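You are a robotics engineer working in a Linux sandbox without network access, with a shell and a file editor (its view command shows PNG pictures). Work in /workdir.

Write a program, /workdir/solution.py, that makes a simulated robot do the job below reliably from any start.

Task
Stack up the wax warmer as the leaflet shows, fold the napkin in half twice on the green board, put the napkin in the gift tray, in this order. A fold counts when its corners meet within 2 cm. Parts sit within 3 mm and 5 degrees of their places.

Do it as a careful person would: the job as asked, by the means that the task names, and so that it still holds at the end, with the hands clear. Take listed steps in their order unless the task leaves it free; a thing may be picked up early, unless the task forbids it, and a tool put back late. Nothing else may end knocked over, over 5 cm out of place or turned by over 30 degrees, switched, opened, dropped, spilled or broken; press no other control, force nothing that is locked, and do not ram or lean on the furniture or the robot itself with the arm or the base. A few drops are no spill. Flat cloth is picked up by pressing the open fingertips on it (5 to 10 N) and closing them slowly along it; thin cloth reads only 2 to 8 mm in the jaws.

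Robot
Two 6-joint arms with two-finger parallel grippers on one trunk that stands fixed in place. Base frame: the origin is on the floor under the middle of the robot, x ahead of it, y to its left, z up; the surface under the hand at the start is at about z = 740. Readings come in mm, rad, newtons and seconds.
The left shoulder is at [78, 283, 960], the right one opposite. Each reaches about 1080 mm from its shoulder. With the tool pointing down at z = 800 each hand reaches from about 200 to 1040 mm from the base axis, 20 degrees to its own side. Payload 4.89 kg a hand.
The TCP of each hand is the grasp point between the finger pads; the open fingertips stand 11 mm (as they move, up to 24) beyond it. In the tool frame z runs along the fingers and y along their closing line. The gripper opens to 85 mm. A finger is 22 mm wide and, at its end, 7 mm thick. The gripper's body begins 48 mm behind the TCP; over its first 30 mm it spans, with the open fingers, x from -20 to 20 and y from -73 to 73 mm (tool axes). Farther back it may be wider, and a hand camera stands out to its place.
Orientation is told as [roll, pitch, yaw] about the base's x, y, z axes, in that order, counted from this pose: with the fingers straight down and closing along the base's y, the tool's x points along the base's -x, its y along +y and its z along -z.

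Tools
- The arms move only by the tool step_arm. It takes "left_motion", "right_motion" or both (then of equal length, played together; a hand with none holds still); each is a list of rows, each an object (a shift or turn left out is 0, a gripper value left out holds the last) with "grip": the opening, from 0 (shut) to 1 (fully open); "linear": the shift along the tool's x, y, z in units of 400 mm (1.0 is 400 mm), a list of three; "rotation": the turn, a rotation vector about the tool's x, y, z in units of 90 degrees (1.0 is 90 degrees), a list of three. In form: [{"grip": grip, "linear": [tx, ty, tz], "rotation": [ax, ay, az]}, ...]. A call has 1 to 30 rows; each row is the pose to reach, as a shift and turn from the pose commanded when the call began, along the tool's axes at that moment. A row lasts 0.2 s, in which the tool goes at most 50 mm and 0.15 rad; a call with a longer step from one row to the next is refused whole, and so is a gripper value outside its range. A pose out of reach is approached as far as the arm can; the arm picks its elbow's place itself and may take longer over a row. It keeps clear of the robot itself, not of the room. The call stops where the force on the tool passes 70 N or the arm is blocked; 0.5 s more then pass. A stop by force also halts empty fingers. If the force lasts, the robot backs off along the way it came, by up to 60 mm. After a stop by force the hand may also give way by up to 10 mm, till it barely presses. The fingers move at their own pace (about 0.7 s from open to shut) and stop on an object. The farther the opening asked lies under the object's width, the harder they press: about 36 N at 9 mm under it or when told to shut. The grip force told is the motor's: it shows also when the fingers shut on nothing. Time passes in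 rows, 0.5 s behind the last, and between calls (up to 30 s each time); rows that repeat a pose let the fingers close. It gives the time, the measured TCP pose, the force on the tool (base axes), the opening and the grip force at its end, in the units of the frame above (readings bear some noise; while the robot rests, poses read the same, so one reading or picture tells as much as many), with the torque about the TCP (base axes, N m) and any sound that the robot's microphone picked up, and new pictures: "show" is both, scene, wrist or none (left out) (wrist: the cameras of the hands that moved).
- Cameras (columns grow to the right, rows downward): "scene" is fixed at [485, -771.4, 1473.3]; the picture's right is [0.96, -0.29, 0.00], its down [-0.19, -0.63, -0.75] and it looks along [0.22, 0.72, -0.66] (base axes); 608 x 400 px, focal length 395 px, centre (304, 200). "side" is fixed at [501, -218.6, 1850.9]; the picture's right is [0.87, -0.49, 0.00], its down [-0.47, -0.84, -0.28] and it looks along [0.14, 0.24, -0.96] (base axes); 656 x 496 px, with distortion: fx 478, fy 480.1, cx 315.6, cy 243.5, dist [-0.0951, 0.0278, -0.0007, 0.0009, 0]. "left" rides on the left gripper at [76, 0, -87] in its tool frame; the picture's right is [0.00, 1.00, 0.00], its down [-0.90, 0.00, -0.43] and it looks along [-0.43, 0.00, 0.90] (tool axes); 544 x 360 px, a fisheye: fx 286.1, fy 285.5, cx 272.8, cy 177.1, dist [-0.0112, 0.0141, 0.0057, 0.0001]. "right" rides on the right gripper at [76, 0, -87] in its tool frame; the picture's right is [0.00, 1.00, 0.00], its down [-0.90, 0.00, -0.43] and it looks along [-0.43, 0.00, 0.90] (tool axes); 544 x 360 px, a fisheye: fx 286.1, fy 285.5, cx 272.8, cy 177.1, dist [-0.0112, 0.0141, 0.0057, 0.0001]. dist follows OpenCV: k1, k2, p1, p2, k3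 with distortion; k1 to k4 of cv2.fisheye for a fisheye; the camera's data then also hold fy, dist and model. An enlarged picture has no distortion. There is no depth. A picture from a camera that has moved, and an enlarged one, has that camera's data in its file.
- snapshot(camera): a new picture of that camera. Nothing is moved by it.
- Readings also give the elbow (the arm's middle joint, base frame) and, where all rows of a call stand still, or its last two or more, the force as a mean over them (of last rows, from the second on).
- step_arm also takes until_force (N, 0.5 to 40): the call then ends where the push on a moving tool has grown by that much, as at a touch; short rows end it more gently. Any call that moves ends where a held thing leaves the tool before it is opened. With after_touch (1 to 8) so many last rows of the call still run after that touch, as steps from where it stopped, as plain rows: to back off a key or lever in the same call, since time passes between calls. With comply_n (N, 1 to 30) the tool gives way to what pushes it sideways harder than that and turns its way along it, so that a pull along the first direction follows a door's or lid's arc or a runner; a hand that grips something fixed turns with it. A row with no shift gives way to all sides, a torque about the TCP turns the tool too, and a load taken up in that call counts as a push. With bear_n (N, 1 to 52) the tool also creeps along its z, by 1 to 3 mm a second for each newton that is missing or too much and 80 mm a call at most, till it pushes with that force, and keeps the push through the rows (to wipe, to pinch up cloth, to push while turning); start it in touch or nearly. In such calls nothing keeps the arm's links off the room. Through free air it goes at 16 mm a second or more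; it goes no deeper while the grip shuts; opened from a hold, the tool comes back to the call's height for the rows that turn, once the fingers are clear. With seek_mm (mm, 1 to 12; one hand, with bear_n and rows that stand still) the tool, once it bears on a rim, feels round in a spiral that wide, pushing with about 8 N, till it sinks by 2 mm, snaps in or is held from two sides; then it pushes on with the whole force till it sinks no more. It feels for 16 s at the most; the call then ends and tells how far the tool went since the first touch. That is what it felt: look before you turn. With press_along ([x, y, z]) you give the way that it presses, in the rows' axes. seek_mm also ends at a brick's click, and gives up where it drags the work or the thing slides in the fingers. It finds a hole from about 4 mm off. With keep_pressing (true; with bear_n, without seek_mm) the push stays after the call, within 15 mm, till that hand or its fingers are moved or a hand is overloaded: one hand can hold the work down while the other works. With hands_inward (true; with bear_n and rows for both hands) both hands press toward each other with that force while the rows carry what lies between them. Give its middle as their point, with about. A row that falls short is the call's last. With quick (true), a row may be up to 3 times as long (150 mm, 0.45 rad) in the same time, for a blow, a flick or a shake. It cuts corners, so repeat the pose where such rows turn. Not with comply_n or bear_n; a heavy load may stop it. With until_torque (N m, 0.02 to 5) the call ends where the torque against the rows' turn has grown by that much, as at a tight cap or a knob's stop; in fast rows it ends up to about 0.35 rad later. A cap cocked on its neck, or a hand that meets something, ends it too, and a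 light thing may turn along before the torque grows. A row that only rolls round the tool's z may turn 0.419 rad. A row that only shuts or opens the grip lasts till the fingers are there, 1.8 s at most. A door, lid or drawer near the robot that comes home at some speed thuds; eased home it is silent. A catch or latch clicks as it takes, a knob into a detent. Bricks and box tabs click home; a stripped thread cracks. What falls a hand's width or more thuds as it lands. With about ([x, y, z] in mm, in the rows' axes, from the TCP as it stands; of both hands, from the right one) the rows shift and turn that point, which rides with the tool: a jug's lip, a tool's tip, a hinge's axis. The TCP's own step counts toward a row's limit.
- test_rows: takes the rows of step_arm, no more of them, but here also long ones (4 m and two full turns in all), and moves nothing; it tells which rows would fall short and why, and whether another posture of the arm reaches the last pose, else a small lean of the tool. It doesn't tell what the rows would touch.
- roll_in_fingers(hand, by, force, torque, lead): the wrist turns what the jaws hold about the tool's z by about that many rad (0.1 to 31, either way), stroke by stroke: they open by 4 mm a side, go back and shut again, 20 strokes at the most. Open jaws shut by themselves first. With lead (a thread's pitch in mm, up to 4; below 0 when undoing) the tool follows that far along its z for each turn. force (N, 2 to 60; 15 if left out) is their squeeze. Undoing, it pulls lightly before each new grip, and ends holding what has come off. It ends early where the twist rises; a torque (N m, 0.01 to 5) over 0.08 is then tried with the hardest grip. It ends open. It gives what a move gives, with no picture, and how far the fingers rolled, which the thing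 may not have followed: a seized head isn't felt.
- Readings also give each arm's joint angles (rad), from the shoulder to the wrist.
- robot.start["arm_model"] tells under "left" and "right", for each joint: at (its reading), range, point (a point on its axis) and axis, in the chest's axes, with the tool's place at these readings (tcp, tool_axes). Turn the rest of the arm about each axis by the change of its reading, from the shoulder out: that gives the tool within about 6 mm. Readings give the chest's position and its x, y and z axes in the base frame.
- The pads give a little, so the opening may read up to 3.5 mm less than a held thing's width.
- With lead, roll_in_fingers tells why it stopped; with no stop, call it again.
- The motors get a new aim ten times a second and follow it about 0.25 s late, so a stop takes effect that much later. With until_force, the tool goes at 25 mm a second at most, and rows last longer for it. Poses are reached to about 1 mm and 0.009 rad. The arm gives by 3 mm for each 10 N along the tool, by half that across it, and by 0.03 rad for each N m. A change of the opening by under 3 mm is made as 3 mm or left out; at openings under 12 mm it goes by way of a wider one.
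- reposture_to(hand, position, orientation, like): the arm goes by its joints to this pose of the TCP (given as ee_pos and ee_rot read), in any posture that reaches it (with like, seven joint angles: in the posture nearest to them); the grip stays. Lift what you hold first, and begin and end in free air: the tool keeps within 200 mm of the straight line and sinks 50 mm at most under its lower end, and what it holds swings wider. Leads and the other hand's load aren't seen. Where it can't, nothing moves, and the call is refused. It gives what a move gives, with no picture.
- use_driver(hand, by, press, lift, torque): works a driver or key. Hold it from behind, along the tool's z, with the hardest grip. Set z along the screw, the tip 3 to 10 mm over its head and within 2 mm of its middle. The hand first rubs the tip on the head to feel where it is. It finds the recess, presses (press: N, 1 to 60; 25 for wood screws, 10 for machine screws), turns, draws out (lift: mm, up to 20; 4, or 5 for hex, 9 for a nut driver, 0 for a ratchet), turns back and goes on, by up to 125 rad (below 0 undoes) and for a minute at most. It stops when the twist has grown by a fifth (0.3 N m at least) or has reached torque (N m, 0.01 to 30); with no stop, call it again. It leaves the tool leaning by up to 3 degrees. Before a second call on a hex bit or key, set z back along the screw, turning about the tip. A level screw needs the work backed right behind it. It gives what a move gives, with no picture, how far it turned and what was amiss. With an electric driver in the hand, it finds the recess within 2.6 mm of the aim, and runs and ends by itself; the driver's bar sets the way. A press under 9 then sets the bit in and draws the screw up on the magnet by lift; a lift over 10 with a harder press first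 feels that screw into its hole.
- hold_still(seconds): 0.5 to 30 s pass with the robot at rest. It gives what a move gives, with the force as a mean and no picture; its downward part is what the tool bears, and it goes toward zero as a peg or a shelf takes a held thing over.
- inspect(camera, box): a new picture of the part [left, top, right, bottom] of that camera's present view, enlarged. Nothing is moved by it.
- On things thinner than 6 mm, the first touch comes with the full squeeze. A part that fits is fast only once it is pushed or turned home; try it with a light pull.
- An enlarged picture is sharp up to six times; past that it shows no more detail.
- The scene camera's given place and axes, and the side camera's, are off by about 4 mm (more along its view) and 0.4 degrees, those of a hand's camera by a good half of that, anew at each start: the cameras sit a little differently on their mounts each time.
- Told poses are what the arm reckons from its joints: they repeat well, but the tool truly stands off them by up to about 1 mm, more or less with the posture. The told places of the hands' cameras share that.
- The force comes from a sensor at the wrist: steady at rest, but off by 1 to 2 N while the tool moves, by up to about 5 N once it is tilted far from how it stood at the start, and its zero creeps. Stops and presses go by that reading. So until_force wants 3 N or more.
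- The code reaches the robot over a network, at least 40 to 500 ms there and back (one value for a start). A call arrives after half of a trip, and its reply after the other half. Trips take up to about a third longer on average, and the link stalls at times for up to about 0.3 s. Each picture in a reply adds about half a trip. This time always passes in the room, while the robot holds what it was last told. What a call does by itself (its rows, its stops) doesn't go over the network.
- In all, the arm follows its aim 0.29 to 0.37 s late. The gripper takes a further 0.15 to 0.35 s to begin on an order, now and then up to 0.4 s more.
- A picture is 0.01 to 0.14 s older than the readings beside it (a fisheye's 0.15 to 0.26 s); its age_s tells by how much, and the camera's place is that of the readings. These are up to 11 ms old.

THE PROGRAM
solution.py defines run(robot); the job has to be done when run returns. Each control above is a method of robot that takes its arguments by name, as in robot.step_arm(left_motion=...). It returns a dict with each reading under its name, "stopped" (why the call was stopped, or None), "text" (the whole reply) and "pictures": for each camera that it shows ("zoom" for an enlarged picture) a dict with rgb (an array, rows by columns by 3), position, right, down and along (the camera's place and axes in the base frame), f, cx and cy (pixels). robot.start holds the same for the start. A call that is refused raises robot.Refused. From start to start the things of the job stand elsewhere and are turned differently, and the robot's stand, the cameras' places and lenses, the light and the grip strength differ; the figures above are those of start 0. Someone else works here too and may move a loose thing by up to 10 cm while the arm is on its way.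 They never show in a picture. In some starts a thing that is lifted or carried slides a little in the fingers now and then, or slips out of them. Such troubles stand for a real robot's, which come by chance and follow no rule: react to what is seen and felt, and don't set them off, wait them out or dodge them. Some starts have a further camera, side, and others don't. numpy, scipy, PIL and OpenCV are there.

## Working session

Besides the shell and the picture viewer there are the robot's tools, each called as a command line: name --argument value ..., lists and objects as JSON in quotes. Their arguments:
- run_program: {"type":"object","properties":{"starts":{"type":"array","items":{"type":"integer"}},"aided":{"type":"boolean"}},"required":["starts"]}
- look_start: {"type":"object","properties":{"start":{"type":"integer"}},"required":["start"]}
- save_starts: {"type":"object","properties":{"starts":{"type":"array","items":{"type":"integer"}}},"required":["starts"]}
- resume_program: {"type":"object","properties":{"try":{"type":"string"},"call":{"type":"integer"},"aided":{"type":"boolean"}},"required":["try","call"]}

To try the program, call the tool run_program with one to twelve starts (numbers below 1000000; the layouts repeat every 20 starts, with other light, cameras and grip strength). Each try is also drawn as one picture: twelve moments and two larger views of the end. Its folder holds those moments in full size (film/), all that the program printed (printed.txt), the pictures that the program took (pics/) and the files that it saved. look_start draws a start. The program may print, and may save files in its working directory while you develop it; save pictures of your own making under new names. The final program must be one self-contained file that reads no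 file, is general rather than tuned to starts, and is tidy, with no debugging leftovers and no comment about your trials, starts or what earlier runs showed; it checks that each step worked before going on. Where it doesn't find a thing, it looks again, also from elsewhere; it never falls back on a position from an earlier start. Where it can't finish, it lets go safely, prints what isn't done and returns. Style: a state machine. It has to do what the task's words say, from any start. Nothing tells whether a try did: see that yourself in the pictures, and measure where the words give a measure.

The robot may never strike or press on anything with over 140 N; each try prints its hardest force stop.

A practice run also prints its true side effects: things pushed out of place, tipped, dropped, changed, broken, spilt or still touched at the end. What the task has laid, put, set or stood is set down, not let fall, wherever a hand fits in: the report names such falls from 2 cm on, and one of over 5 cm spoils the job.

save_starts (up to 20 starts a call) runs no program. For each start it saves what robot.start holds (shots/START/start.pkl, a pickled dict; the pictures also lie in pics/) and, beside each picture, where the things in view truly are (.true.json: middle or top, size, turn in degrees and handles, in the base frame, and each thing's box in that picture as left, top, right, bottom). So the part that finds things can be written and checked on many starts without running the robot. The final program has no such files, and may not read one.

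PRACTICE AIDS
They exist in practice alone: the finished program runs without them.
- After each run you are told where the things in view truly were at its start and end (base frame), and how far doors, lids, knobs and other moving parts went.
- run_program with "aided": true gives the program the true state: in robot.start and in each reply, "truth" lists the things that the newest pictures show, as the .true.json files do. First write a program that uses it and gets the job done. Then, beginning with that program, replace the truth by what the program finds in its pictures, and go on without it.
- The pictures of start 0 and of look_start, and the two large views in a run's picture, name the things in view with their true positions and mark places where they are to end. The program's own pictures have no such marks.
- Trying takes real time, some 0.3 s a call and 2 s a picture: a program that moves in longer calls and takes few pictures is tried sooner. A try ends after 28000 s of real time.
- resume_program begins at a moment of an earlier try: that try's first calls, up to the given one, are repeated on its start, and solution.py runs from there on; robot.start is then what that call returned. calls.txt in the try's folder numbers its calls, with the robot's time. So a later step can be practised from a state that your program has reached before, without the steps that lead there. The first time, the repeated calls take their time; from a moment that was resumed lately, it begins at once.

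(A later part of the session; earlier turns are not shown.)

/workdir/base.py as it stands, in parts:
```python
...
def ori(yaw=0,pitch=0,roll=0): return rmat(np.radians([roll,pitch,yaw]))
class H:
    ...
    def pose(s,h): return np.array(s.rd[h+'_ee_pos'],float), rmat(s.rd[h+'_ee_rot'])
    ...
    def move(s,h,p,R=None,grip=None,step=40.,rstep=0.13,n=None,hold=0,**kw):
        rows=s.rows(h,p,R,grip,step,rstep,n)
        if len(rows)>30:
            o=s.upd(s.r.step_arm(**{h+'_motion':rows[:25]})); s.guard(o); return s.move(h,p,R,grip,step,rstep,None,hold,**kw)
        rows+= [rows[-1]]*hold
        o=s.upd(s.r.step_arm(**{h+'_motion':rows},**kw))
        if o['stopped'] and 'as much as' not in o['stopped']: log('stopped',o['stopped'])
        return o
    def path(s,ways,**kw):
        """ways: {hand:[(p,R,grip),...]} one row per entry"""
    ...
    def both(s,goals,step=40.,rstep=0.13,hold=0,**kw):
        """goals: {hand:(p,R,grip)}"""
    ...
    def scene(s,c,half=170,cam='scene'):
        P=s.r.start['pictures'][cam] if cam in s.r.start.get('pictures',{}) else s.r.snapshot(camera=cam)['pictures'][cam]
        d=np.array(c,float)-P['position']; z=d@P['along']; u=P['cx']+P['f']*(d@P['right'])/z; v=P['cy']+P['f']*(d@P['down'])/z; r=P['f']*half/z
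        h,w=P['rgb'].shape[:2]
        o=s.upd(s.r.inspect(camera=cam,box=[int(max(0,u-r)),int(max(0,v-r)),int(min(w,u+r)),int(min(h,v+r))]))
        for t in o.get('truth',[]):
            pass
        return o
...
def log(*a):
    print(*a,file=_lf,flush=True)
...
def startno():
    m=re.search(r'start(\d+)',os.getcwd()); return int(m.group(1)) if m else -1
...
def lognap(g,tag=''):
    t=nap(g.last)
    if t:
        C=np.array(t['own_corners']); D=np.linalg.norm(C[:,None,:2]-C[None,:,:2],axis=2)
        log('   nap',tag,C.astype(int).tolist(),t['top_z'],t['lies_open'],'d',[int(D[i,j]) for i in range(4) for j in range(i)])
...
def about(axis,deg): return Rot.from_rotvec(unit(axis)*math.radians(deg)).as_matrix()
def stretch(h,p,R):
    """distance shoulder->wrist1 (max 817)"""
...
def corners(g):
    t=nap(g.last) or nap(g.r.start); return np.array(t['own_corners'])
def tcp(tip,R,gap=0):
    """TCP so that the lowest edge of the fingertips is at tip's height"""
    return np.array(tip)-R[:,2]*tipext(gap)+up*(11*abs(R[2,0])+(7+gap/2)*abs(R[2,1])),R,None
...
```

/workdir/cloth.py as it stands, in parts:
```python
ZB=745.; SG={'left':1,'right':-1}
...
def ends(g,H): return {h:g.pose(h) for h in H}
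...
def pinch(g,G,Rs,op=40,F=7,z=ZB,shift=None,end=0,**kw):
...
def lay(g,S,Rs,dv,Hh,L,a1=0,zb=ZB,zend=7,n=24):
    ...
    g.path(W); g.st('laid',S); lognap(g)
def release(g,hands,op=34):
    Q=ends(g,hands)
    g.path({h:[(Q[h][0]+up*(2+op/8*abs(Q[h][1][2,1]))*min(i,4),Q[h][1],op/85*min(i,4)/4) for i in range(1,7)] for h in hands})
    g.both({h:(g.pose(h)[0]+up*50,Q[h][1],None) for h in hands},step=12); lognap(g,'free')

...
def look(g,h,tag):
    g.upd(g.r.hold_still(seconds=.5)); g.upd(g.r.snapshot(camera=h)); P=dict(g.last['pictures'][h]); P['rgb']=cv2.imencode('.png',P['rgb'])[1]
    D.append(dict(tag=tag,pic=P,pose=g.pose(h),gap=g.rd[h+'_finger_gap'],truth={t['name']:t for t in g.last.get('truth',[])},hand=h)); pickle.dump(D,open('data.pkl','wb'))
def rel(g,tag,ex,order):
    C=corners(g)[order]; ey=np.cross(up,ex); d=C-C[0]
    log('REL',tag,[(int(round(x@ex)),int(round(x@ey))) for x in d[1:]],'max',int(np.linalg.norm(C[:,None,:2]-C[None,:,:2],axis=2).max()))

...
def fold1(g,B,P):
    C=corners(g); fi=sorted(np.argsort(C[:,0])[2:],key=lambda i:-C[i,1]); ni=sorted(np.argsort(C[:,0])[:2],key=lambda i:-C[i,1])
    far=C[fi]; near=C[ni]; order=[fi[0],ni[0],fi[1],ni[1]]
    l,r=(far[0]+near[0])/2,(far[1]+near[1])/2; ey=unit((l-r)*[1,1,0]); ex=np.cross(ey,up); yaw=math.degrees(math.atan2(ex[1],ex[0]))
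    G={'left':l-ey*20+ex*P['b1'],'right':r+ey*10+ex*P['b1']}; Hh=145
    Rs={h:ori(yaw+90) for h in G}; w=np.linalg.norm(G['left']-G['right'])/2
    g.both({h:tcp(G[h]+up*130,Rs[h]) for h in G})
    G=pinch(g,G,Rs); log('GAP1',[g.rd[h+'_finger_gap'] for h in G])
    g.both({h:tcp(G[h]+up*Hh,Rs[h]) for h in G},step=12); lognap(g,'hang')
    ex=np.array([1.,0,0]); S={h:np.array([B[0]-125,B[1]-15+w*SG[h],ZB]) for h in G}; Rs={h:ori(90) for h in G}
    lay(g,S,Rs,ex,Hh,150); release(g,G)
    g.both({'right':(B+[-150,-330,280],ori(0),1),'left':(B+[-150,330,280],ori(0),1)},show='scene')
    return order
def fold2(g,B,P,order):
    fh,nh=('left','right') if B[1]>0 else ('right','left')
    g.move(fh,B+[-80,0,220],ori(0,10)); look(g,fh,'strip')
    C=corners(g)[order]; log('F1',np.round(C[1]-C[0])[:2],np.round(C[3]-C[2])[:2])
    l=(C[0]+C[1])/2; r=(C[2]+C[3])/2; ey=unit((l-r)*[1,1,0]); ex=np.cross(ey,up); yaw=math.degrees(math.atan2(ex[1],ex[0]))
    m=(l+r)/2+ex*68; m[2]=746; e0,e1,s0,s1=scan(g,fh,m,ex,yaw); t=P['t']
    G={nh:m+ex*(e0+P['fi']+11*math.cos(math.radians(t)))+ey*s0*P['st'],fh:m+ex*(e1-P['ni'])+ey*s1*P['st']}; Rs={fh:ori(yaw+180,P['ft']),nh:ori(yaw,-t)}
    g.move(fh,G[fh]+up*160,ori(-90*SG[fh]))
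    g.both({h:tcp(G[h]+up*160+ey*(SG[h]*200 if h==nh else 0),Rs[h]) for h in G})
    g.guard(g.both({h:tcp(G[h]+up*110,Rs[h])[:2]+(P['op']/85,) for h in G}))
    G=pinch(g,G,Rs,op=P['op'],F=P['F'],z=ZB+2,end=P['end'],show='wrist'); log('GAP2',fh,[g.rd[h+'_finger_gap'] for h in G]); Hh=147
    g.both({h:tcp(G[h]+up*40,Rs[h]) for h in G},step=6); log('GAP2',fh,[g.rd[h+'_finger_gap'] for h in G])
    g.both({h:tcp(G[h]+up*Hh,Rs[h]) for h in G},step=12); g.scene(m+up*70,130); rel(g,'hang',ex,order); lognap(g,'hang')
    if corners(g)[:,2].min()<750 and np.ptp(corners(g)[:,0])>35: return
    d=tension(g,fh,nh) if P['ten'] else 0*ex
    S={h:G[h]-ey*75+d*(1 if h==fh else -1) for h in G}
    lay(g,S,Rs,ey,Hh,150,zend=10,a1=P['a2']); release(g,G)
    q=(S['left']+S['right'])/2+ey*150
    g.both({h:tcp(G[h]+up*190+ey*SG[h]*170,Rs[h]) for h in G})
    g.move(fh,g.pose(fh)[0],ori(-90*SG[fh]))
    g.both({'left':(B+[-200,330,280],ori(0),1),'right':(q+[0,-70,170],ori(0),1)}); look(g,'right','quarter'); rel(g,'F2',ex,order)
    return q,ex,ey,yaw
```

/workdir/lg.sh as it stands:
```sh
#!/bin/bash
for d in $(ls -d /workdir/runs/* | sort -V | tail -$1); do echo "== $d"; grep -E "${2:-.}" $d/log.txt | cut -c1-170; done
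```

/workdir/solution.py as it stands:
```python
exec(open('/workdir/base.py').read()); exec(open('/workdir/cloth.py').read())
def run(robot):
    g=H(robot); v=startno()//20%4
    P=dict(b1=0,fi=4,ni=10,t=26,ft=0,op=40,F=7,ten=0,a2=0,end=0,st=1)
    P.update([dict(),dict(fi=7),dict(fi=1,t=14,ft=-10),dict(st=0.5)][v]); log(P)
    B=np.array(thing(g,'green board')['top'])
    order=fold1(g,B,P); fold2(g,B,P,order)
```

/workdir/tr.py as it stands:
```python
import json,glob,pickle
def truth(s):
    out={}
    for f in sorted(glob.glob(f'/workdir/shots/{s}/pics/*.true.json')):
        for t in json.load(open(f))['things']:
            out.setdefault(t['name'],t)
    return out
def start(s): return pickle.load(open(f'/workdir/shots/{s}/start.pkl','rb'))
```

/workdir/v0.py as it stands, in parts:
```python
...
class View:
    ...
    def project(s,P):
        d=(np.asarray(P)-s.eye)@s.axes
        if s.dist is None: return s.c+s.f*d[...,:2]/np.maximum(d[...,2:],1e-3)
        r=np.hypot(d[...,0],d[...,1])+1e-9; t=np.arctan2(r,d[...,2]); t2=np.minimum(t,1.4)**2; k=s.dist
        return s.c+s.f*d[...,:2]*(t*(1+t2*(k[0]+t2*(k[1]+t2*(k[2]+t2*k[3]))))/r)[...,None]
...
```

View /workdir/start0/pics/000_side.png

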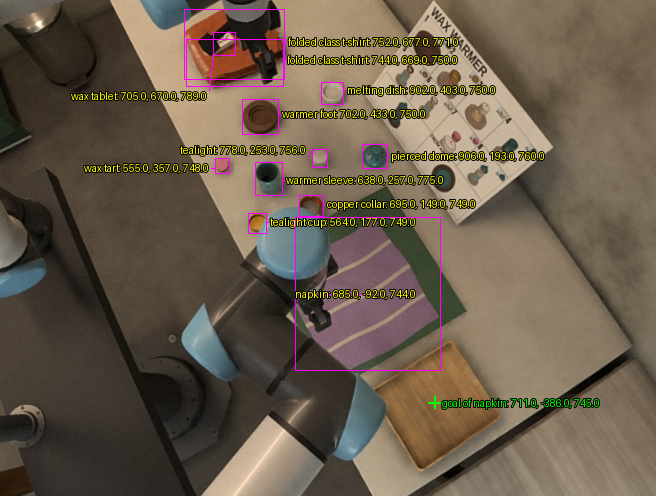

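```bash
cd /workdir && ./lg.sh 4 . | head -150; ls runs/021_start321 runs/021_start321/pics
```

```text
== /workdir/runs/021_start321
{'b1': 0, 'fi': 4, 'ni': 10, 't': 26, 'ft': 0, 'op': 40, 'F': 7, 'ten': 0, 'a2': 0, 'end': 0, 'st': 1}
above 6.5 ('l', [723.0, 197.8, 775.3], [0.1, -0.5, 0.3], 39.9, 0.0) ('r', [728.3, -52.7, 774.7], [0.0, -0.1, 0.6], 39.9, 0.1)
press 2 {'left': 6.2, 'right': 7.6}
bear 11.7 ('l', [722.7, 197.6, 766.9], [-0.6, 0.1, 6.5], 40.5, 0.7) ('r', [728.4, -52.5, 767.6], [-1.9, -1.0, 8.2], 40.5, 1.0)
shut 19.8 ('l', [723.2, 198.8, 768.7], [1.4, -1.1, 5.7], 2.1, 34.6) ('r', [729.1, -52.0, 769.4], [-0.9, -0.2, 8.0], 2.1, 35.2)
   nap  [[599, 219, 745], [605, -63, 745], [854, -62, 745], [846, 220, 745]] 758.0 0.91 d [282, 379, 249, 247, 371, 282]
GAP1 [2.1, 2.1]
   nap hang [[724, 221, 762], [728, -60, 759], [728, -63, 759], [735, 217, 766]] 899.0 0.09 d [281, 284, 3, 11, 277, 280]
   nap prelay [[588, 214, 765], [588, -67, 762], [587, -69, 763], [595, 209, 768]] 902.0 0.09 d [281, 283, 2, 8, 276, 278]
laid 33.1 ('l', [735.5, 190.8, 777.4], [0.1, -1.7, 1.2], 2.1, 34.8) ('r', [734.9, -61.1, 776.0], [0.4, 1.6, 1.3], 2.1, 35.2)
   nap  [[611, 214, 745], [609, -68, 746], [618, -71, 746], [623, 210, 745]] 766.0 0.47 d [282, 285, 9, 12, 278, 281]
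   nap free [[611, 214, 745], [609, -68, 746], [618, -71, 746], [623, 210, 745]] 758.0 0.53 d [282, 285, 9, 12, 278, 281]
F1 [-12.   4.] [-9.  3.]
scan [[-67.0, 71.5, -7.2, -8.0], [-70.5, 68.2, -3.2, -6.0]]
above 72.7 ('r', [618.0, 65.7, 779.0], [-0.1, -0.4, 2.0], 40.5, 0.0) ('l', [742.8, 62.7, 776.7], [0.2, -0.1, 0.0], 40.5, 0.0)
press 3 {'right': 6.9, 'left': 6.5}
bear 79.6 ('r', [617.9, 65.8, 770.7], [-0.1, -0.5, 8.9], 40.5, 0.3) ('l', [743.1, 62.7, 767.2], [-0.6, -0.1, 6.5], 40.5, 0.7)
shut 92.0 ('r', [617.4, 66.5, 772.0], [1.3, 0.9, 8.1], 3.6, 8.9) ('l', [743.1, 62.5, 769.2], [-0.8, -0.9, 6.6], 8.1, 13.7)
   nap  [[608, 196, 745], [603, -47, 745], [614, -56, 746], [619, 193, 745]] 769.0 0.46 d [243, 252, 14, 11, 240, 249]
GAP2 left [3.6, 8.1]
GAP2 left [3.6, 1.5]
REL hang [(-10, 5), (6, -20), (-2, -19)] max 29
   nap hang [[604, 78, 767], [612, 54, 774], [620, 53, 766], [614, 73, 766]] 907.0 0.09 d [25, 29, 8, 11, 19, 20]
   nap prelay [[604, 8, 766], [611, -19, 772], [619, -20, 764], [613, 1, 764]] 905.0 0.09 d [27, 31, 8, 11, 20, 21]
laid 106.4 ('r', [619.0, 140.5, 781.6], [0.3, -0.3, 4.0], 3.6, 9.0) ('l', [743.9, 137.6, 779.4], [0.5, -0.7, 1.9], 1.5, 34.9)
   nap  [[605, 30, 745], [618, 19, 748], [626, 14, 747], [623, 19, 745]] 769.0 0.25 d [17, 26, 9, 21, 5, 5]
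   nap free [[605, 30, 745], [617, 18, 748], [626, 13, 747], [622, 18, 745]] 766.0 0.28 d [16, 27, 10, 20, 5, 6]
REL F2 [(-17, 12), (4, -5), (-5, 0)] max 27
== /workdir/runs/021_start342
{'b1': 0, 'fi': 7, 'ni': 10, 't': 26, 'ft': 0, 'op': 40, 'F': 7, 'ten': 0, 'a2': 0, 'end': 0, 'st': 1}
above 6.7 ('l', [731.4, 40.1, 774.4], [0.3, -0.3, 0.8], 40.4, 0.0) ('r', [759.5, -209.3, 775.8], [0.2, -0.2, -0.2], 40.0, 0.0)
press 3 {'left': 7.6000000000000005, 'right': 6.3}
bear 13.6 ('l', [731.8, 39.8, 767.3], [-1.3, 0.7, 8.4], 40.8, 0.6) ('r', [759.7, -209.4, 767.8], [-0.5, 0.0, 6.1], 40.4, 1.2)
shut 23.8 ('l', [731.9, 39.9, 769.0], [0.1, -0.8, 7.1], 4.0, 3.1) ('r', [759.3, -208.8, 769.6], [-0.5, -0.3, 5.5], 1.9, 27.0)
   nap  [[605, 49, 745], [638, -231, 745], [886, -208, 745], [852, 72, 745]] 758.0 0.91 d [281, 380, 249, 248, 370, 282]
GAP1 [4.0, 1.9]
   nap hang [[727, 62, 758], [761, -218, 759], [762, -220, 758], [729, 58, 763]] 899.0 0.08 d [282, 284, 2, 4, 277, 279]
   nap prelay [[639, 63, 762], [635, -219, 763], [635, -220, 762], [640, 59, 767]] 902.0 0.06 d [282, 283, 1, 4, 278, 279]
laid 36.8 ('l', [785.5, 41.0, 776.8], [-0.3, -1.1, 0.5], 1.9, 27.0) ('r', [785.4, -210.8, 776.8], [0.1, 1.2, 0.4], 1.9, 26.5)
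   nap  [[660, 63, 745], [659, -219, 747], [666, -222, 745], [669, 58, 745]] 765.0 0.48 d [282, 285, 7, 10, 277, 280]
   nap free [[660, 63, 745], [659, -219, 747], [666, -222, 745], [668, 57, 745]] 758.0 0.53 d [282, 285, 7, 10, 276, 279]
F1 [-8.  6.] [-7.  3.]
scan [[-66.8, 73.5, -6.6, -7.9], [-74.8, 65.8, -2.6, -6.0]]
above 76.5 ('l', [667.2, -85.2, 779.9], [0.2, 0.6, 0.7], 40.4, 0.1) ('r', [790.8, -87.7, 777.5], [0.2, -0.3, -0.2], 40.0, 0.0)
press 3 {'left': 6.3999999999999995, 'right': 6.7}
bear 83.5 ('l', [666.9, -85.2, 770.4], [-0.3, 1.3, 7.1], 40.4, 0.5) ('r', [790.5, -87.7, 768.0], [-0.7, -0.2, 6.5], 40.0, 0.3)
shut 95.6 ('l', [666.5, -85.2, 772.1], [-0.5, 1.3, 6.3], 4.8, 3.2) ('r', [791.0, -87.3, 769.8], [-0.1, 0.9, 6.4], 4.0, 3.4)
   nap  [[658, 44, 745], [662, -208, 747], [669, -210, 745], [667, 40, 745]] 765.0 0.47 d [252, 254, 7, 9, 248, 250]
GAP2 right [4.8, 4.0]
GAP2 right [2.9, 4.0]
REL hang [(-13, 11), (7, -4), (-3, -9)] max 25
   nap hang [[654, -76, 769], [664, -96, 771], [674, -91, 763], [667, -87, 766]] 910.0 0.07 d [22, 25, 11, 17, 9, 8]
   nap prelay [[652, -150, 768], [664, -168, 770], [675, -164, 761], [667, -161, 764]] 908.0 0.07 d [21, 26, 11, 18, 7, 8]
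laid 109.4 ('l', [667.1, -10.2, 782.0], [0.2, 0.5, 1.6], 2.9, 26.6) ('r', [790.4, -12.7, 779.7], [0.0, 0.2, 0.5], 4.0, 3.0)
   nap  [[651, -121, 745], [662, -135, 749], [671, -137, 747], [668, -133, 745]] 774.0 0.26 d [17, 25, 9, 20, 6, 5]
   nap free [[651, -121, 745], [662, -135, 749], [671, -138, 747], [668, -134, 745]] 774.0 0.28 d [17, 26, 9, 21, 6, 5]
REL F2 [(-17, 13), (3, -4), (-6, -1)] max 26
== /workdir/runs/021_start365
{'b1': 0, 'fi': 1, 'ni': 10, 't': 14, 'ft': -10, 'op': 40, 'F': 7, 'ten': 0, 'a2': 0, 'end': 0, 'st': 1}
above 6.5 ('l', [628.4, -8.0, 774.8], [0.5, -0.3, 0.4], 40.3, 0.0) ('r', [623.0, -259.0, 774.8], [0.4, -0.4, 0.0], 40.3, 0.1)
press 2 {'left': 7.3, 'right': 7.0}
bear 11.7 ('l', [628.6, -7.7, 768.6], [-1.0, 0.9, 7.7], 40.9, 0.5) ('r', [623.1, -258.7, 767.5], [-0.3, -0.2, 7.0], 40.3, 0.2)
shut 18.6 ('l', [629.2, -7.9, 770.2], [1.5, -0.4, 6.6], 2.0, 41.5) ('r', [623.4, -258.8, 769.2], [0.3, 0.6, 6.0], 2.0, 41.1)
   nap  [[505, 18, 745], [500, -264, 745], [749, -274, 745], [752, 8, 745]] 758.0 0.92 d [282, 380, 249, 247, 370, 282]
GAP1 [2.0, 2.0]
   nap hang [[630, 15, 760], [624, -266, 760], [624, -268, 759], [631, 12, 764]] 900.0 0.08 d [281, 283, 2, 3, 278, 280]
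   nap prelay [[541, 13, 763], [535, -268, 763], [535, -270, 763], [545, 9, 767]] 903.0 0.07 d [281, 283, 2, 5, 277, 279]
laid 31.1 ('l', [684.7, -9.4, 776.6], [0.4, -0.8, 1.6], 2.0, 40.8) ('r', [685.8, -260.8, 776.7], [0.0, 0.1, 0.5], 2.0, 40.8)
   nap  [[558, 12, 745], [560, -269, 746], [566, -271, 746], [572, 10, 745]] 765.0 0.48 d [281, 283, 6, 14, 279, 281]
   nap free [[558, 13, 745], [560, -269, 746], [566, -271, 746], [571, 10, 745]] 758.0 0.53 d [282, 284, 6, 13, 279, 281]
F1 [-13.   3.] [-6.  2.]
scan [[-69.2, 75.0, -6.4, -6.8], [-77.5, 67.2, -3.5, -6.8]]
above 71.0 ('l', [564.0, -134.0, 778.5], [0.5, 0.9, 0.6], 40.3, 0.1) ('r', [697.2, -137.3, 778.8], [0.3, -0.4, -0.7], 39.9, 0.0)
press 3 {'left': 6.5, 'right': 7.2}
bear 78.0 ('l', [564.1, -134.4, 770.2], [0.1, 1.0, 7.1], 40.9, 1.0) ('r', [697.6, -137.1, 768.4], [-2.0, -0.4, 6.5], 39.9, 0.6)
shut 84.9 ('l', [563.9, -134.2, 771.9], [-0.5, 2.2, 7.7], 2.6, 40.4) ('r', [698.1, -137.0, 770.1], [1.3, 0.5, 5.4], 2.0, 40.3)
   nap  [[560, -5, 745], [565, -260, 746], [570, -260, 746], [570, -10, 745]] 766.0 0.47 d [255, 255, 5, 11, 250, 250]
GAP2 right [2.6, 2.0]
GAP2 right [2.6, 2.0]
REL hang [(-9, 3), (9, -22), (1, -28)] max 32
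   nap hang [[559, -120, 768], [569, -151, 773], [577, -145, 767], [568, -123, 767]] 911.0 0.08 d [32, 30, 10, 9, 28, 23]
   nap prelay [[558, -196, 766], [570, -226, 771], [578, -221, 765], [568, -197, 765]] 909.0 0.07 d [32, 32, 9, 10, 29, 26]
laid 99.0 ('l', [564.8, -58.5, 781.5], [0.4, 0.4, 1.4], 2.6, 40.8) ('r', [697.7, -62.2, 779.7], [-0.4, -0.2, -0.7], 2.0, 40.7)
   nap  [[552, -169, 745], [566, -183, 748], [570, -183, 747], [565, -174, 745]] 773.0 0.25 d [19, 22, 4, 13, 9, 10]
   nap free [[552, -169, 745], [566, -184, 748], [570, -183, 747], [564, -174, 745]] 773.0 0.28 d [20, 22, 4, 13, 10, 10]
REL F2 [(-12, 5), (6, -9), (2, -10)] max 22
== /workdir/runs/021_start387
{'b1': 0, 'fi': 4, 'ni': 10, 't': 26, 'ft': 0, 'op': 40, 'F': 7, 'ten': 0, 'a2': 0, 'end': 0, 'st': 0.5}
above 7.0 ('l', [768.9, 43.5, 775.1], [0.4, 0.0, 0.5], 40.2, 0.1) ('r', [782.5, -207.1, 774.5], [-0.2, -0.3, -0.2], 40.2, 0.1)
press 2 {'left': 6.0, 'right': 6.5}
bear 12.5 ('l', [768.7, 43.4, 767.1], [-1.2, 0.3, 6.5], 40.6, 0.5) ('r', [782.7, -206.8, 767.7], [-1.3, -0.6, 6.3], 40.6, 0.5)
shut 20.2 ('l', [768.7, 43.6, 768.8], [0.6, -0.9, 5.5], 2.0, 30.6) ('r', [783.2, -206.5, 769.3], [-1.3, -0.2, 6.0], 2.0, 31.2)
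   nap  [[643, 59, 745], [660, -222, 745], [909, -212, 745], [890, 69, 745]] 758.0 0.91 d [281, 379, 249, 247, 370, 281]
GAP1 [2.0, 2.0]
   nap hang [[769, 67, 762], [781, -214, 759], [781, -216, 758], [783, 64, 767]] 899.0 0.09 d [281, 283, 2, 14, 278, 280]
   nap prelay [[638, 65, 765], [636, -217, 762], [637, -218, 762], [645, 60, 769]] 902.0 0.09 d [282, 283, 1, 8, 277, 278]
laid 33.9 ('l', [785.2, 40.9, 776.5], [0.1, -0.7, 1.6], 2.0, 31.1) ('r', [785.7, -211.2, 776.2], [-0.5, 1.5, 0.7], 2.0, 30.8)
   nap  [[659, 63, 745], [659, -219, 746], [666, -220, 746], [673, 60, 745]] 765.0 0.47 d [282, 283, 7, 14, 279, 280]
   nap free [[659, 63, 745], [659, -219, 746], [666, -220, 745], [673, 60, 745]] 758.0 0.53 d [282, 283, 7, 14, 279, 280]
F1 [-14.   3.] [-7.  1.]
scan [[-69.8, 75.0, -4.5, -4.9], [-74.5, 70.5, -2.8, -5.9]]
above 75.1 ('l', [663.5, -80.3, 779.0], [-0.1, -0.9, 0.5], 40.6, 0.1) ('r', [794.7, -83.1, 777.1], [0.2, 0.3, 0.3], 39.8, 0.1)
press 2 {'left': 5.7, 'right': 5.7}
bear 80.6 ('l', [663.5, -80.8, 769.5], [-0.5, 0.0, 6.2], 41.0, 1.2) ('r', [794.7, -83.0, 767.8], [-0.6, -0.3, 6.0], 40.2, 0.7)
shut 92.1 ('l', [662.8, -80.4, 770.7], [0.3, 0.4, 4.1], 2.3, 30.7) ('r', [795.1, -83.2, 769.4], [-1.1, -1.6, 5.5], 8.2, 12.4)
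   nap  [[658, 47, 745], [665, -206, 746], [668, -207, 745], [669, 45, 745]] 779.0 0.45 d [253, 254, 3, 11, 251, 252]
GAP2 right [2.3, 8.2]
GAP2 right [2.3, 2.0]
REL hang [(-8, 1), (6, -23), (6, -22)] max 27
   nap hang [[653, -69, 773], [667, -92, 772], [667, -93, 768], [661, -70, 769]] 911.0 0.09 d [26, 27, 1, 8, 22, 23]
   nap prelay [[653, -143, 771], [667, -169, 770], [667, -170, 766], [661, -144, 767]] 909.0 0.09 d [29, 30, 1, 8, 25, 26]
laid 106.8 ('l', [663.7, -5.3, 781.7], [0.3, -0.6, 0.3], 2.3, 31.2) ('r', [795.9, -7.8, 779.5], [0.6, -0.9, 2.8], 2.0, 31.3)
   nap  [[654, -111, 745], [672, -131, 747], [674, -131, 746], [673, -123, 745]] 772.0 0.25 d [26, 28, 2, 22, 8, 8]
   nap free [[653, -111, 745], [670, -133, 747], [671, -132, 746], [671, -123, 745]] 768.0 0.27 d [27, 27, 1, 21, 10, 9]
REL F2 [(-18, 12), (0, -9), (-1, -10)] max 27
runs/021_start321:
calls.txt
data.pkl
film
film.png
log.txt
pics
printed.txt
solution.py

runs/021_start321/pics:
000_left.json
000_left.png
000_right.json
000_right.png
000_scene.json
000_scene.png
000_side.json
000_side.png
019_scene.json
019_scene.png
022_left.json
022_left.png
027_left.json
027_left.png
032_left.json
032_left.png
049_left.json
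049_left.png
049_right.json
049_right.png
053_zoom.json
053_zoom.png
065_right.json
065_right.png
```

```bash
cd /workdir && for d in runs/016* runs/02[01]*; do echo $d $(stat -c '%w' $d | cut -c12-19) $(stat -c '%y' $d/film.png | cut -c12-19) $(stat -c '%y' $d/solution.py | cut -c12-19) $(stat -c '%y' $d/log.txt | cut -c12-19) $(wc -l < $d/calls.txt) "$(tail -1 $d/calls.txt | cut -c1-60)"; done; cat runs/016_start101/solution.py | head -120
```

```text
runs/016_start101 12:46:02 00:00:00 12:46:02 12:53:59 247 247 308.2 s inspect
runs/016_start102 12:45:56 00:00:00 12:45:56 12:54:18 288 288 312.6 s inspect
runs/016_start104 12:45:50 00:00:00 12:45:50 12:53:51 247 247 325.6 s inspect
runs/016_start107 12:45:43 00:00:00 12:45:43 12:54:26 280 280 343.3 s inspect
runs/016_start113 12:45:44 00:00:00 12:45:44 12:53:04 240 240 277.4 s inspect
runs/016_start116 12:45:42 00:00:00 12:45:42 12:54:15 247 247 351.2 s inspect
runs/020_start241 14:03:51 00:00:00 14:03:51 14:06:08 28 28 76.7 s step_arm
runs/021_start321 14:09:39 00:00:00 14:09:39 14:15:40 49 49 120.2 s snapshot
runs/021_start342 14:09:40 00:00:00 14:09:40 14:15:36 50 50 123.2 s snapshot
runs/021_start365 14:09:43 00:00:00 14:09:43 14:14:42 49 49 112.9 s snapshot
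runs/021_start387 14:09:37 00:00:00 14:09:37 14:15:00 48 48 121.1 s snapshot
exec(open('/workdir/base.py').read())
PARTS=[('tealight cup',43,7,18),('tealight',38,16,24),('warmer sleeve',58,42,70),('copper collar',58,9,19),('melting dish',58,10,20),('wax tart',34,7,16),('pierced dome',17,26,41)]
def run(robot):
    g=H(robot); T={}; D=[]; h='left'; rng=np.random.default_rng(startno())
    def up_t():
        for t in g.last.get('truth',[]): T[t['name']]=t
    def rec(tag,cam,hand):
        up_t(); P=dict(g.last['pictures'][cam]); P['rgb']=cv2.imencode('.png',P['rgb'])[1]
        D.append(dict(tag=tag,pic=P,pose=g.pose(hand),gap=g.rd[hand+'_finger_gap'],truth={k:dict(v) for k,v in T.items()},seen=[t['name'] for t in g.last.get('truth',[])],hand=hand))
    def snap(tag,hand='left'):
        a=g.pose(hand)[0]; g.upd(robot.hold_still(seconds=.5)); b=g.pose(hand)[0]; g.upd(robot.snapshot(camera=hand)); rec(tag,hand,hand)
    def zoom(tag,c,r):
        P=g.last['pictures'][h] if h in g.last.get('pictures',{}) else None
        p,R=g.pose(h); C=p+R@[76,0,-87]; A=R@np.array([[0,1,0],[-.902,0,-.432],[-.432,0,.902]]).T
        d=(np.array(c)-C)@A; th=math.acos(d[2]/np.linalg.norm(d)); u=np.array([272,178])+286*th*unit(d[:2]); k=286*r/np.linalg.norm(d)
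        g.upd(robot.inspect(camera=h,box=[int(max(0,u[0]-k)),int(max(0,u[1]-k)),int(min(544,u[0]+k)),int(min(360,u[1]+k))])); rec(tag,'zoom',h)
    up_t()
    g.both({'right':([600,-330,1000],ori(0,10),1),'left':([560,350,1000],ori(0,10),1)}); snap('survey'); snap('tray','right')
    g.both({'right':([640,-30,1000],ori(0,10),1),'left':([780,350,980],ori(0),1)}); snap('survey'); snap('board','right')
    g.both({'right':([450,-400,1050],ori(0),1),'left':([670,520,980],ori(0),1)}); snap('survey')
    g.move(h,[670,200,980]); snap('survey')
    F=np.array(T['warmer foot']['centre'])
    for yaw,z in((0,860),(-80,860),(80,860),(0,940)):
        g.move(h,[*F[:2],z],ori(yaw)); g.upd(robot.hold_still(seconds=.5)); zoom('calib',F,66)
    for name,d,tz,ht in PARTS:
      for att in range(3):
        c=np.array(T[name]['centre']); F=np.array(T['warmer foot']['centre'])
        t=0
        while max(stretch(h,[*c[:2],880],ori(0,-t)),stretch(h,[*F[:2],930],ori(0,-t)))>803: t+=5
        best=None
        for yaw in range(-60,61,10) if t==0 else [0]:
            y=ori(yaw)[:,1]; m=1e9
            for n,o in T.items():
                if n!=name and 'foot_top_z' in o and o['size'][0]<100:
                    for s in(1,-1): m=min(m,np.linalg.norm((c+s*y*(d/2+18 if o['foot_top_z'][1]<790 else 60)-o['centre'])[:2])-o['size'][0]/2)
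            sc=min(m,40)-abs(yaw)*.05
            if best is None or sc>best[0]: best=(sc,yaw)
        R=ori(best[1],-t); log(name,'yaw',best[1],'tilt',t)
        g.move(h,[*g.pose(h)[0][:2],920]); g.move(h,[*c[:2],920],R,grip=min(1,(max(d,34)+24)/85))
        g.move(h,[*c[:2],740+ht+85],R); snap('look '+name); zoom('lookz '+name,c,max(d,34)/2+24+(15 if d==17 else 0))
        if np.linalg.norm(c-T[name]['centre'])>5: log('MOVED early',c,T[name]['centre']); continue
        p=tcp([*c[:2],740+tz],R,d)[0]; p[2]=740+tz+tipext(d)*-R[2,2]+11*abs(R[2,0])
        g.move(h,p,R,step=10,until_force=5); snap('at '+name)
        if np.linalg.norm(c-T[name]['centre'])>5: log('MOVED late',c,T[name]['centre']); continue
        g.grip([h],[max(0,d-12)/85]*3); log('  gap',g.rd['left_finger_gap'],g.rd['left_gripper_force'])
        top=max(o['foot_top_z'][1] for n,o in T.items() if 'foot_top_z' in o and n!=name and np.linalg.norm((o['centre']-F)[:2])<10)
        off=(p-c)*[1,1,0]; q=F+off; q[2]=p[2]-740+top+8; zc=max(q[2]+12,p[2]+(85 if ht<70 and top<800 else 45))
        def inhand(tag): log('  ',tag,g.rd['clock'],np.round(g.pose(h)[1].T@(np.array(T[name]['centre'])-g.pose(h)[0]),1),T[name]['tilt'],g.rd['left_finger_gap'])
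        snap('grasp '+name); inhand('grasp')
        o=g.move(h,[*p[:2],zc],R,step=25)
        if not o['stopped']: o=g.move(h,[*q[:2],zc],R,step=25)
        if not o['stopped']: o=g.move(h,q,R,step=25)
        snap('hover '+name); inhand('hover')
        if o['stopped'] or g.rd['left_finger_gap']<d-4: log('SLIP',o['stopped'],g.pose(h)[0],T[name]); continue
        zoom('held '+name,g.pose(h)[0]-up*35,70)
        e=Rz(rng.uniform(0,360))@[[1.5,2,2.5,3][startno()%4],0,0]
        for k in range(2):
            q2=g.pose(h)[0]+(np.array(T['warmer foot']['centre'])-T[name]['centre'])*[1,1,0]+e*(1-k); q2[2]=q[2]
            g.move(h,q2,R); g.upd(robot.hold_still(seconds=.5))
            g.move(h,q2-up*45,R,step=5,until_force=4); snap('touch '+name)
            bz=g.pose(h)[0][2]-p[2]+740-dict(zip([x[0] for x in PARTS],[749,753,754,817,829,841,842]))[name]
            log('   e',np.round(e*(1-k),1),'high',round(bz,1),g.rd['left_wrist_force'],g.rd['left_wrist_torque'],T[name]['centre'],T[name]['tilt'],T['warmer foot']['centre'])
            if bz<2.5: break
            if k==0: g.move(h,q2,R); g.upd(robot.hold_still(seconds=.5)); g.upd(robot.snapshot(camera=h)); up_t()
        g.grip([h],[(d+12)/85]*3); g.move(h,g.pose(h)[0]+up*75,R,step=20,grip=None); g.grip([h],[1]); snap('placed '+name); zoom('placedz '+name,np.array(T[name]['centre'])-up*10,70)
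        log('   ->',T[name]['centre'],T[name]['tilt'],T['warmer foot']['centre'])
        break
    pickle.dump(D,open('data.pkl','wb'))
```

```bash
cd /workdir && ls runs | tr '\n' ' '; for n in 002 003 004 005 006 007; do d=$(ls -d runs/${n}_* | head -1); echo "== $d"; grep -E "nap" $d/log.txt $d/printed.txt 2>/dev/null | cut -d: -f2- | cut -c1-170 | tail -8; done
```

```text
002_start0 003_start0 004_start0 005_start0 006_start2 006_start22 006_start42 007_start2 007_start22 007_start42 007_start62 008_start2 008_start22 008_start42 008_start62 009_start2 009_start22 009_start42 010_start2 010_start22 010_start42 011_start2 012_start2 013_start2 014_start10 014_start18 014_start21 014_start33 015_start12 015_start3 016_start101 016_start102 016_start104 016_start107 016_start113 016_start116 017_start201 017_start222 017_start245 017_start267 018_start241 018_start262 018_start285 018_start307 018_start324 018_start346 019_start241 020_start241 021_start321 021_start342 021_start365 021_start387 == runs/002_start0
[{'name': 'warmer foot', 'centre': [702.0, 433.0, 750.0], 'size': [92.0, 92.0, 20.0], 'yaw': 111.0, 'tilt': 0, 'foot_top_z': [740.0, 760.0]}, {'name': 'tealight cup', 'ce
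== runs/003_start0
== runs/004_start0
== runs/005_start0
   napkin [[542.0, 51.0, 745.0], [549.0, -231.0, 745.0], [825.0, -203.0, 744.0], [820.0, 25.0, 744.0]] 758.0 0.95 {}
   napkin [[542.0, 51.0, 745.0], [548.0, -230.0, 745.0], [810.0, -189.0, 780.0], [804.0, 16.0, 780.0]] 805.0 0.91 {}
   napkin [[542.0, 51.0, 745.0], [548.0, -230.0, 745.0], [696.0, -192.0, 843.0], [691.0, 18.0, 844.0]] 868.0 0.52 {}
   napkin [[542.0, 53.0, 745.0], [548.0, -227.0, 745.0], [572.0, -175.0, 746.0], [598.0, 42.0, 802.0]] 821.0 0.36 {}
   napkin [[542.0, 51.0, 745.0], [548.0, -227.0, 745.0], [572.0, -177.0, 746.0], [572.0, 31.0, 747.0]] 764.0 0.4 {}
   napkin [[541.0, 52.0, 745.0], [547.0, -226.0, 745.0], [572.0, -176.0, 746.0], [575.0, 40.0, 747.0]] 768.0 0.4 {}
== runs/006_start2
   nap  [[600, 53, 745], [627, -228, 745], [898, -178, 744], [872, 44, 744]] 757.0 0.95 d [282, 377, 275, 272, 366, 223]
   napkin [[598.0, 53.0, 745.0], [629.0, -228.0, 745.0], [773.0, -181.0, 885.0], [750.0, 22.0, 884.0]] 898.0 0.52 {}
   napkin [[598.0, 53.0, 745.0], [629.0, -228.0, 745.0], [668.0, -192.0, 841.0], [646.0, 11.0, 840.0]] 851.0 0.36 {}
   napkin [[598.0, 53.0, 745.0], [629.0, -227.0, 745.0], [645.0, -187.0, 761.0], [621.0, 13.0, 763.0]] 773.0 0.47 {}
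   nap  [[598, 52, 745], [629, -228, 745], [638, -214, 747], [626, 38, 747]] 759.0 0.48 d [281, 268, 16, 31, 266, 252]
   napkin [[598.0, 52.0, 745.0], [629.0, -228.0, 745.0], [638.0, -214.0, 747.0], [626.0, 38.0, 747.0]] 759.0 0.48 {}
   nap  [[598, 52, 745], [629, -228, 745], [638, -214, 747], [626, 38, 747]] 759.0 0.48 d [281, 268, 16, 31, 266, 252]
== runs/007_start2
   nap  [[588, 46, 745], [619, -233, 745], [902, -206, 745], [870, 74, 745]] 746.0 1.0 d [280, 402, 284, 283, 396, 281]
    g.path(arc(a,b,int((b-a)*30)),show='wrist'); g.st('arc'); lognap(g)
```

```bash
cd /workdir && python3 - <<'E'
s=open('cloth.py').read()
i=s.index('def release'); j=s.index('D=[]')
s=s[:i]+'''def release(g,hands,op=30):
    Q=ends(g,hands)
    g.path({h:[(Q[h][0]+up*(2+op/8*abs(Q[h][1][2,1]))*min(i,4)*.6,Q[h][1],op/85*min(i,4)/4) for i in range(1,7)] for h in hands})
    Q=ends(g,hands); T={h:np.array(Q[h][1][:,2]) for h in hands}
    g.both({h:(g.pose(h)[0]-T[h]*50,Q[h][1],None) for h in hands},step=12); lognap(g,'free')

'''+s[j:]
s=s.replace("S={h:np.array([B[0]-125,B[1]-15+w*SG[h],ZB]) for h in G}; Rs={h:ori(90) for h in G}\n    lay(g,S,Rs,ex,Hh,150); release(g,G)",
"S={h:np.array([np.clip(530,B[0]-175,B[0]-100),B[1]-15+w*SG[h],ZB]) for h in G}; Rs={h:ori(90) for h in G}; a=P['a1']\n    while max(stretch(h,*tcp(S[h]+ex*150+up*7,about([0,1,0],a)@Rs[h])[:2]) for h in G)>803 and a>0: a-=5\n    log('A1',a); lay(g,S,Rs,ex,Hh+P['dh']*a/45,150,a1=a); release(g,G); g.both({h:(g.pose(h)[0]*[1,1,0]+[-60,0,900],ori(45),None) for h in G})")
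s=s.replace("g.move(fh,B+[-80,0,220],ori(0,10)); look","g.move(fh,B+[-120,0,220],ori(0,10)); look")
s=s.replace("lay(g,S,Rs,ey,Hh,150,zend=10,a1=P['a2'])","lay(g,S,Rs,ey,Hh+P['dh']*P['a2']/45,150,zend=10,a1=P['a2'])")
s=s.replace(" g.scene(m+up*70,130);","").replace(",show='wrist'); log('GAP2'","); log('GAP2'")
s=s.replace("'right':(q+[0,-70,170],ori(0),1)}); look(g,'right','quarter')","'right':(B+[-200,-330,280],ori(0),1)}); g.move('left',q+[0,-70,170],ori(0)); look(g,'left','quarter')")
s+='''
def carry(g,B,P,order,q,ex,ey,yaw):
    m=q-ey*60; m[2]=752; out=[]; h='left'
    for y in (yaw-90,yaw+90):
        g.move(h,m+up*110,ori(yaw)); g.move(h,m+up*110,ori(y),grip=1); look(g,h,'qedge'); v=View(g.last['pictures'][h],g.pose(h),85)
        s=np.arange(-110,110,.25); uv=v.project(m+s[:,None,None]*ey+np.array([-24,-20,-16,16,20,24.])[:,None]*ex).astype(np.float32)
        L=np.log(cv2.remap(v.rgb,uv,None,cv2.INTER_LINEAR)+8.).mean(1); b=L[:,2]+L[:,0]-2*L[:,1]
        k=np.nonzero(b>(np.median(b[300:500])+min(b[:20].mean(),b[-20:].mean()))/2)[0]; out.append([s[k[0]],s[k[-1]]])
    e=np.mean(out,0); log('qscan',out); g.move(h,m+up*150,ori(yaw)); g.move(h,B+[-200,330,280],ori(0))
    h='right'; G={h:m+ey*(e[1]-P['ci'])}; Rs={h:ori(yaw)}
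    g.move(h,G[h]+up*130,Rs[h]); G=pinch(g,G,Rs,op=P['cop'],z=ZB+P['cz']); log('GAP3',g.rd['right_finger_gap']); Hh=150
    g.both({h:tcp(G[h]+up*(Hh+25),Rs[h])},step=12); rel(g,'hang3',ex,order); lognap(g,'hang3'); log('GAP3',g.rd['right_finger_gap'])
    T=np.array(P['tray']); d=P['cd']; dv=np.array([0,d,0.]); S={h:T-dv*P['cs']}; Rs={h:ori(0)}
    g.both({h:tcp(np.array([*S[h][:2],ZB+Hh+25]),Rs[h])},step=15)
    lay(g,S,Rs,dv,Hh+P['dh']*P['a3']/45,P['cl'],zend=12,a1=P['a3'],zb=746); release(g,G)
    g.move(h,T+[0,0,200],ori(0),grip=1); look(g,h,'end'); rel(g,'F3',np.array([1.,0,0]),order); log('INTRAY',np.round(corners(g).mean(0)-T))
'''
open('cloth.py','w').write(s)
open('solution.py','w').write('''exec(open('/workdir/base.py').read()); exec(open('/workdir/cloth.py').read())
def run(robot):
    g=H(robot); v=startno()//20%4
    P=dict(b1=0,fi=4,ni=12,t=20,ft=-5,op=40,F=7,ten=0,a1=45,a2=45,a3=0,end=0,st=1,dh=-5,ci=9,cop=45,cz=2,cd=1,cs=70,cl=130)
    P.update([dict(),dict(a1=30,a2=30,a3=30),dict(a1=45,a2=30,cd=-1),dict(a1=30,a2=45,a3=30,cd=-1)][v]); log(P)
    import sys; sys.path.insert(0,'/workdir'); import tr; T=tr.truth(startno()%20); P['tray']=T['gift tray'].get('top') or T['gift tray']['centre']
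    B=np.array(T['green board']['top'])
    order=fold1(g,B,P); carry(g,B,P,order,*fold2(g,B,P,order))
''')
E
python3 -c "
import tr
for s in range(20):
    T=tr.truth(s); print(s,T.get('green board',{}).get('top'),T.get('gift tray'))" | cut -c1-220
```

```text
0 [710.0, -70.0, 744.0] {'name': 'gift tray', 'top': [711.0, -386.0, 745.0], 'size': [190.0, 210.0], 'yaw': -88.0}
1 [710.0, 80.0, 744.0] {'name': 'gift tray', 'top': [674.0, -235.0, 745.0], 'size': [190.0, 210.0], 'yaw': -93.0}
2 [760.0, -70.0, 744.0] {'name': 'gift tray', 'top': [684.0, -377.0, 745.0], 'size': [190.0, 210.0], 'yaw': -92.0}
3 [710.0, 80.0, 744.0] {'name': 'gift tray', 'top': [722.0, -231.0, 745.0], 'size': [190.0, 210.0], 'yaw': -90.0}
4 [710.0, -70.0, 744.0] {'name': 'gift tray', 'top': [743.0, -371.0, 745.0], 'size': [190.0, 210.0], 'yaw': -91.0}
5 [660.0, -120.0, 744.0] {'name': 'gift tray', 'top': [609.0, -428.0, 745.0], 'size': [190.0, 210.0], 'yaw': -96.0}
6 [710.0, 30.0, 744.0] {'name': 'gift tray', 'top': [684.0, -283.0, 745.0], 'size': [190.0, 210.0], 'yaw': -83.0}
7 [760.0, -70.0, 744.0] {'name': 'gift tray', 'top': [787.0, -393.0, 745.0], 'size': [190.0, 210.0], 'yaw': -84.0}
8 [710.0, 80.0, 744.0] {'name': 'gift tray', 'top': [734.0, -233.0, 745.0], 'size': [190.0, 210.0], 'yaw': -85.0}
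9 [760.0, 80.0, 744.0] {'name': 'gift tray', 'top': [696.0, -245.0, 745.0], 'size': [190.0, 210.0], 'yaw': -94.0}
10 [610.0, -20.0, 744.0] {'name': 'gift tray', 'top': [586.0, -322.0, 745.0], 'size': [190.0, 210.0], 'yaw': -87.0}
11 [760.0, 30.0, 744.0] {'name': 'gift tray', 'top': [743.0, -293.0, 745.0], 'size': [190.0, 210.0], 'yaw': -94.0}
12 [710.0, 80.0, 744.0] {'name': 'gift tray', 'top': [772.0, -232.0, 745.0], 'size': [190.0, 210.0], 'yaw': -85.0}
13 [760.0, -20.0, 744.0] {'name': 'gift tray', 'top': [707.0, -343.0, 745.0], 'size': [190.0, 210.0], 'yaw': -87.0}
14 [710.0, -70.0, 744.0] {'name': 'gift tray', 'top': [761.0, -380.0, 745.0], 'size': [190.0, 210.0], 'yaw': -94.0}
15 [760.0, 30.0, 744.0] {'name': 'gift tray', 'top': [770.0, -272.0, 745.0], 'size': [190.0, 210.0], 'yaw': -87.0}
16 [710.0, 80.0, 744.0] {'name': 'gift tray', 'top': [674.0, -230.0, 745.0], 'size': [190.0, 210.0], 'yaw': -86.0}
17 [760.0, -70.0, 744.0] {'name': 'gift tray', 'top': [686.0, -404.0, 745.0], 'size': [190.0, 210.0], 'yaw': -90.0}
18 [760.0, -120.0, 744.0] {'name': 'gift tray', 'top': [781.0, -430.0, 745.0], 'size': [190.0, 210.0], 'yaw': -95.0}
19 [660.0, -20.0, 744.0] {'name': 'gift tray', 'top': [655.0, -344.0, 745.0], 'size': [190.0, 210.0], 'yaw': -95.0}
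```

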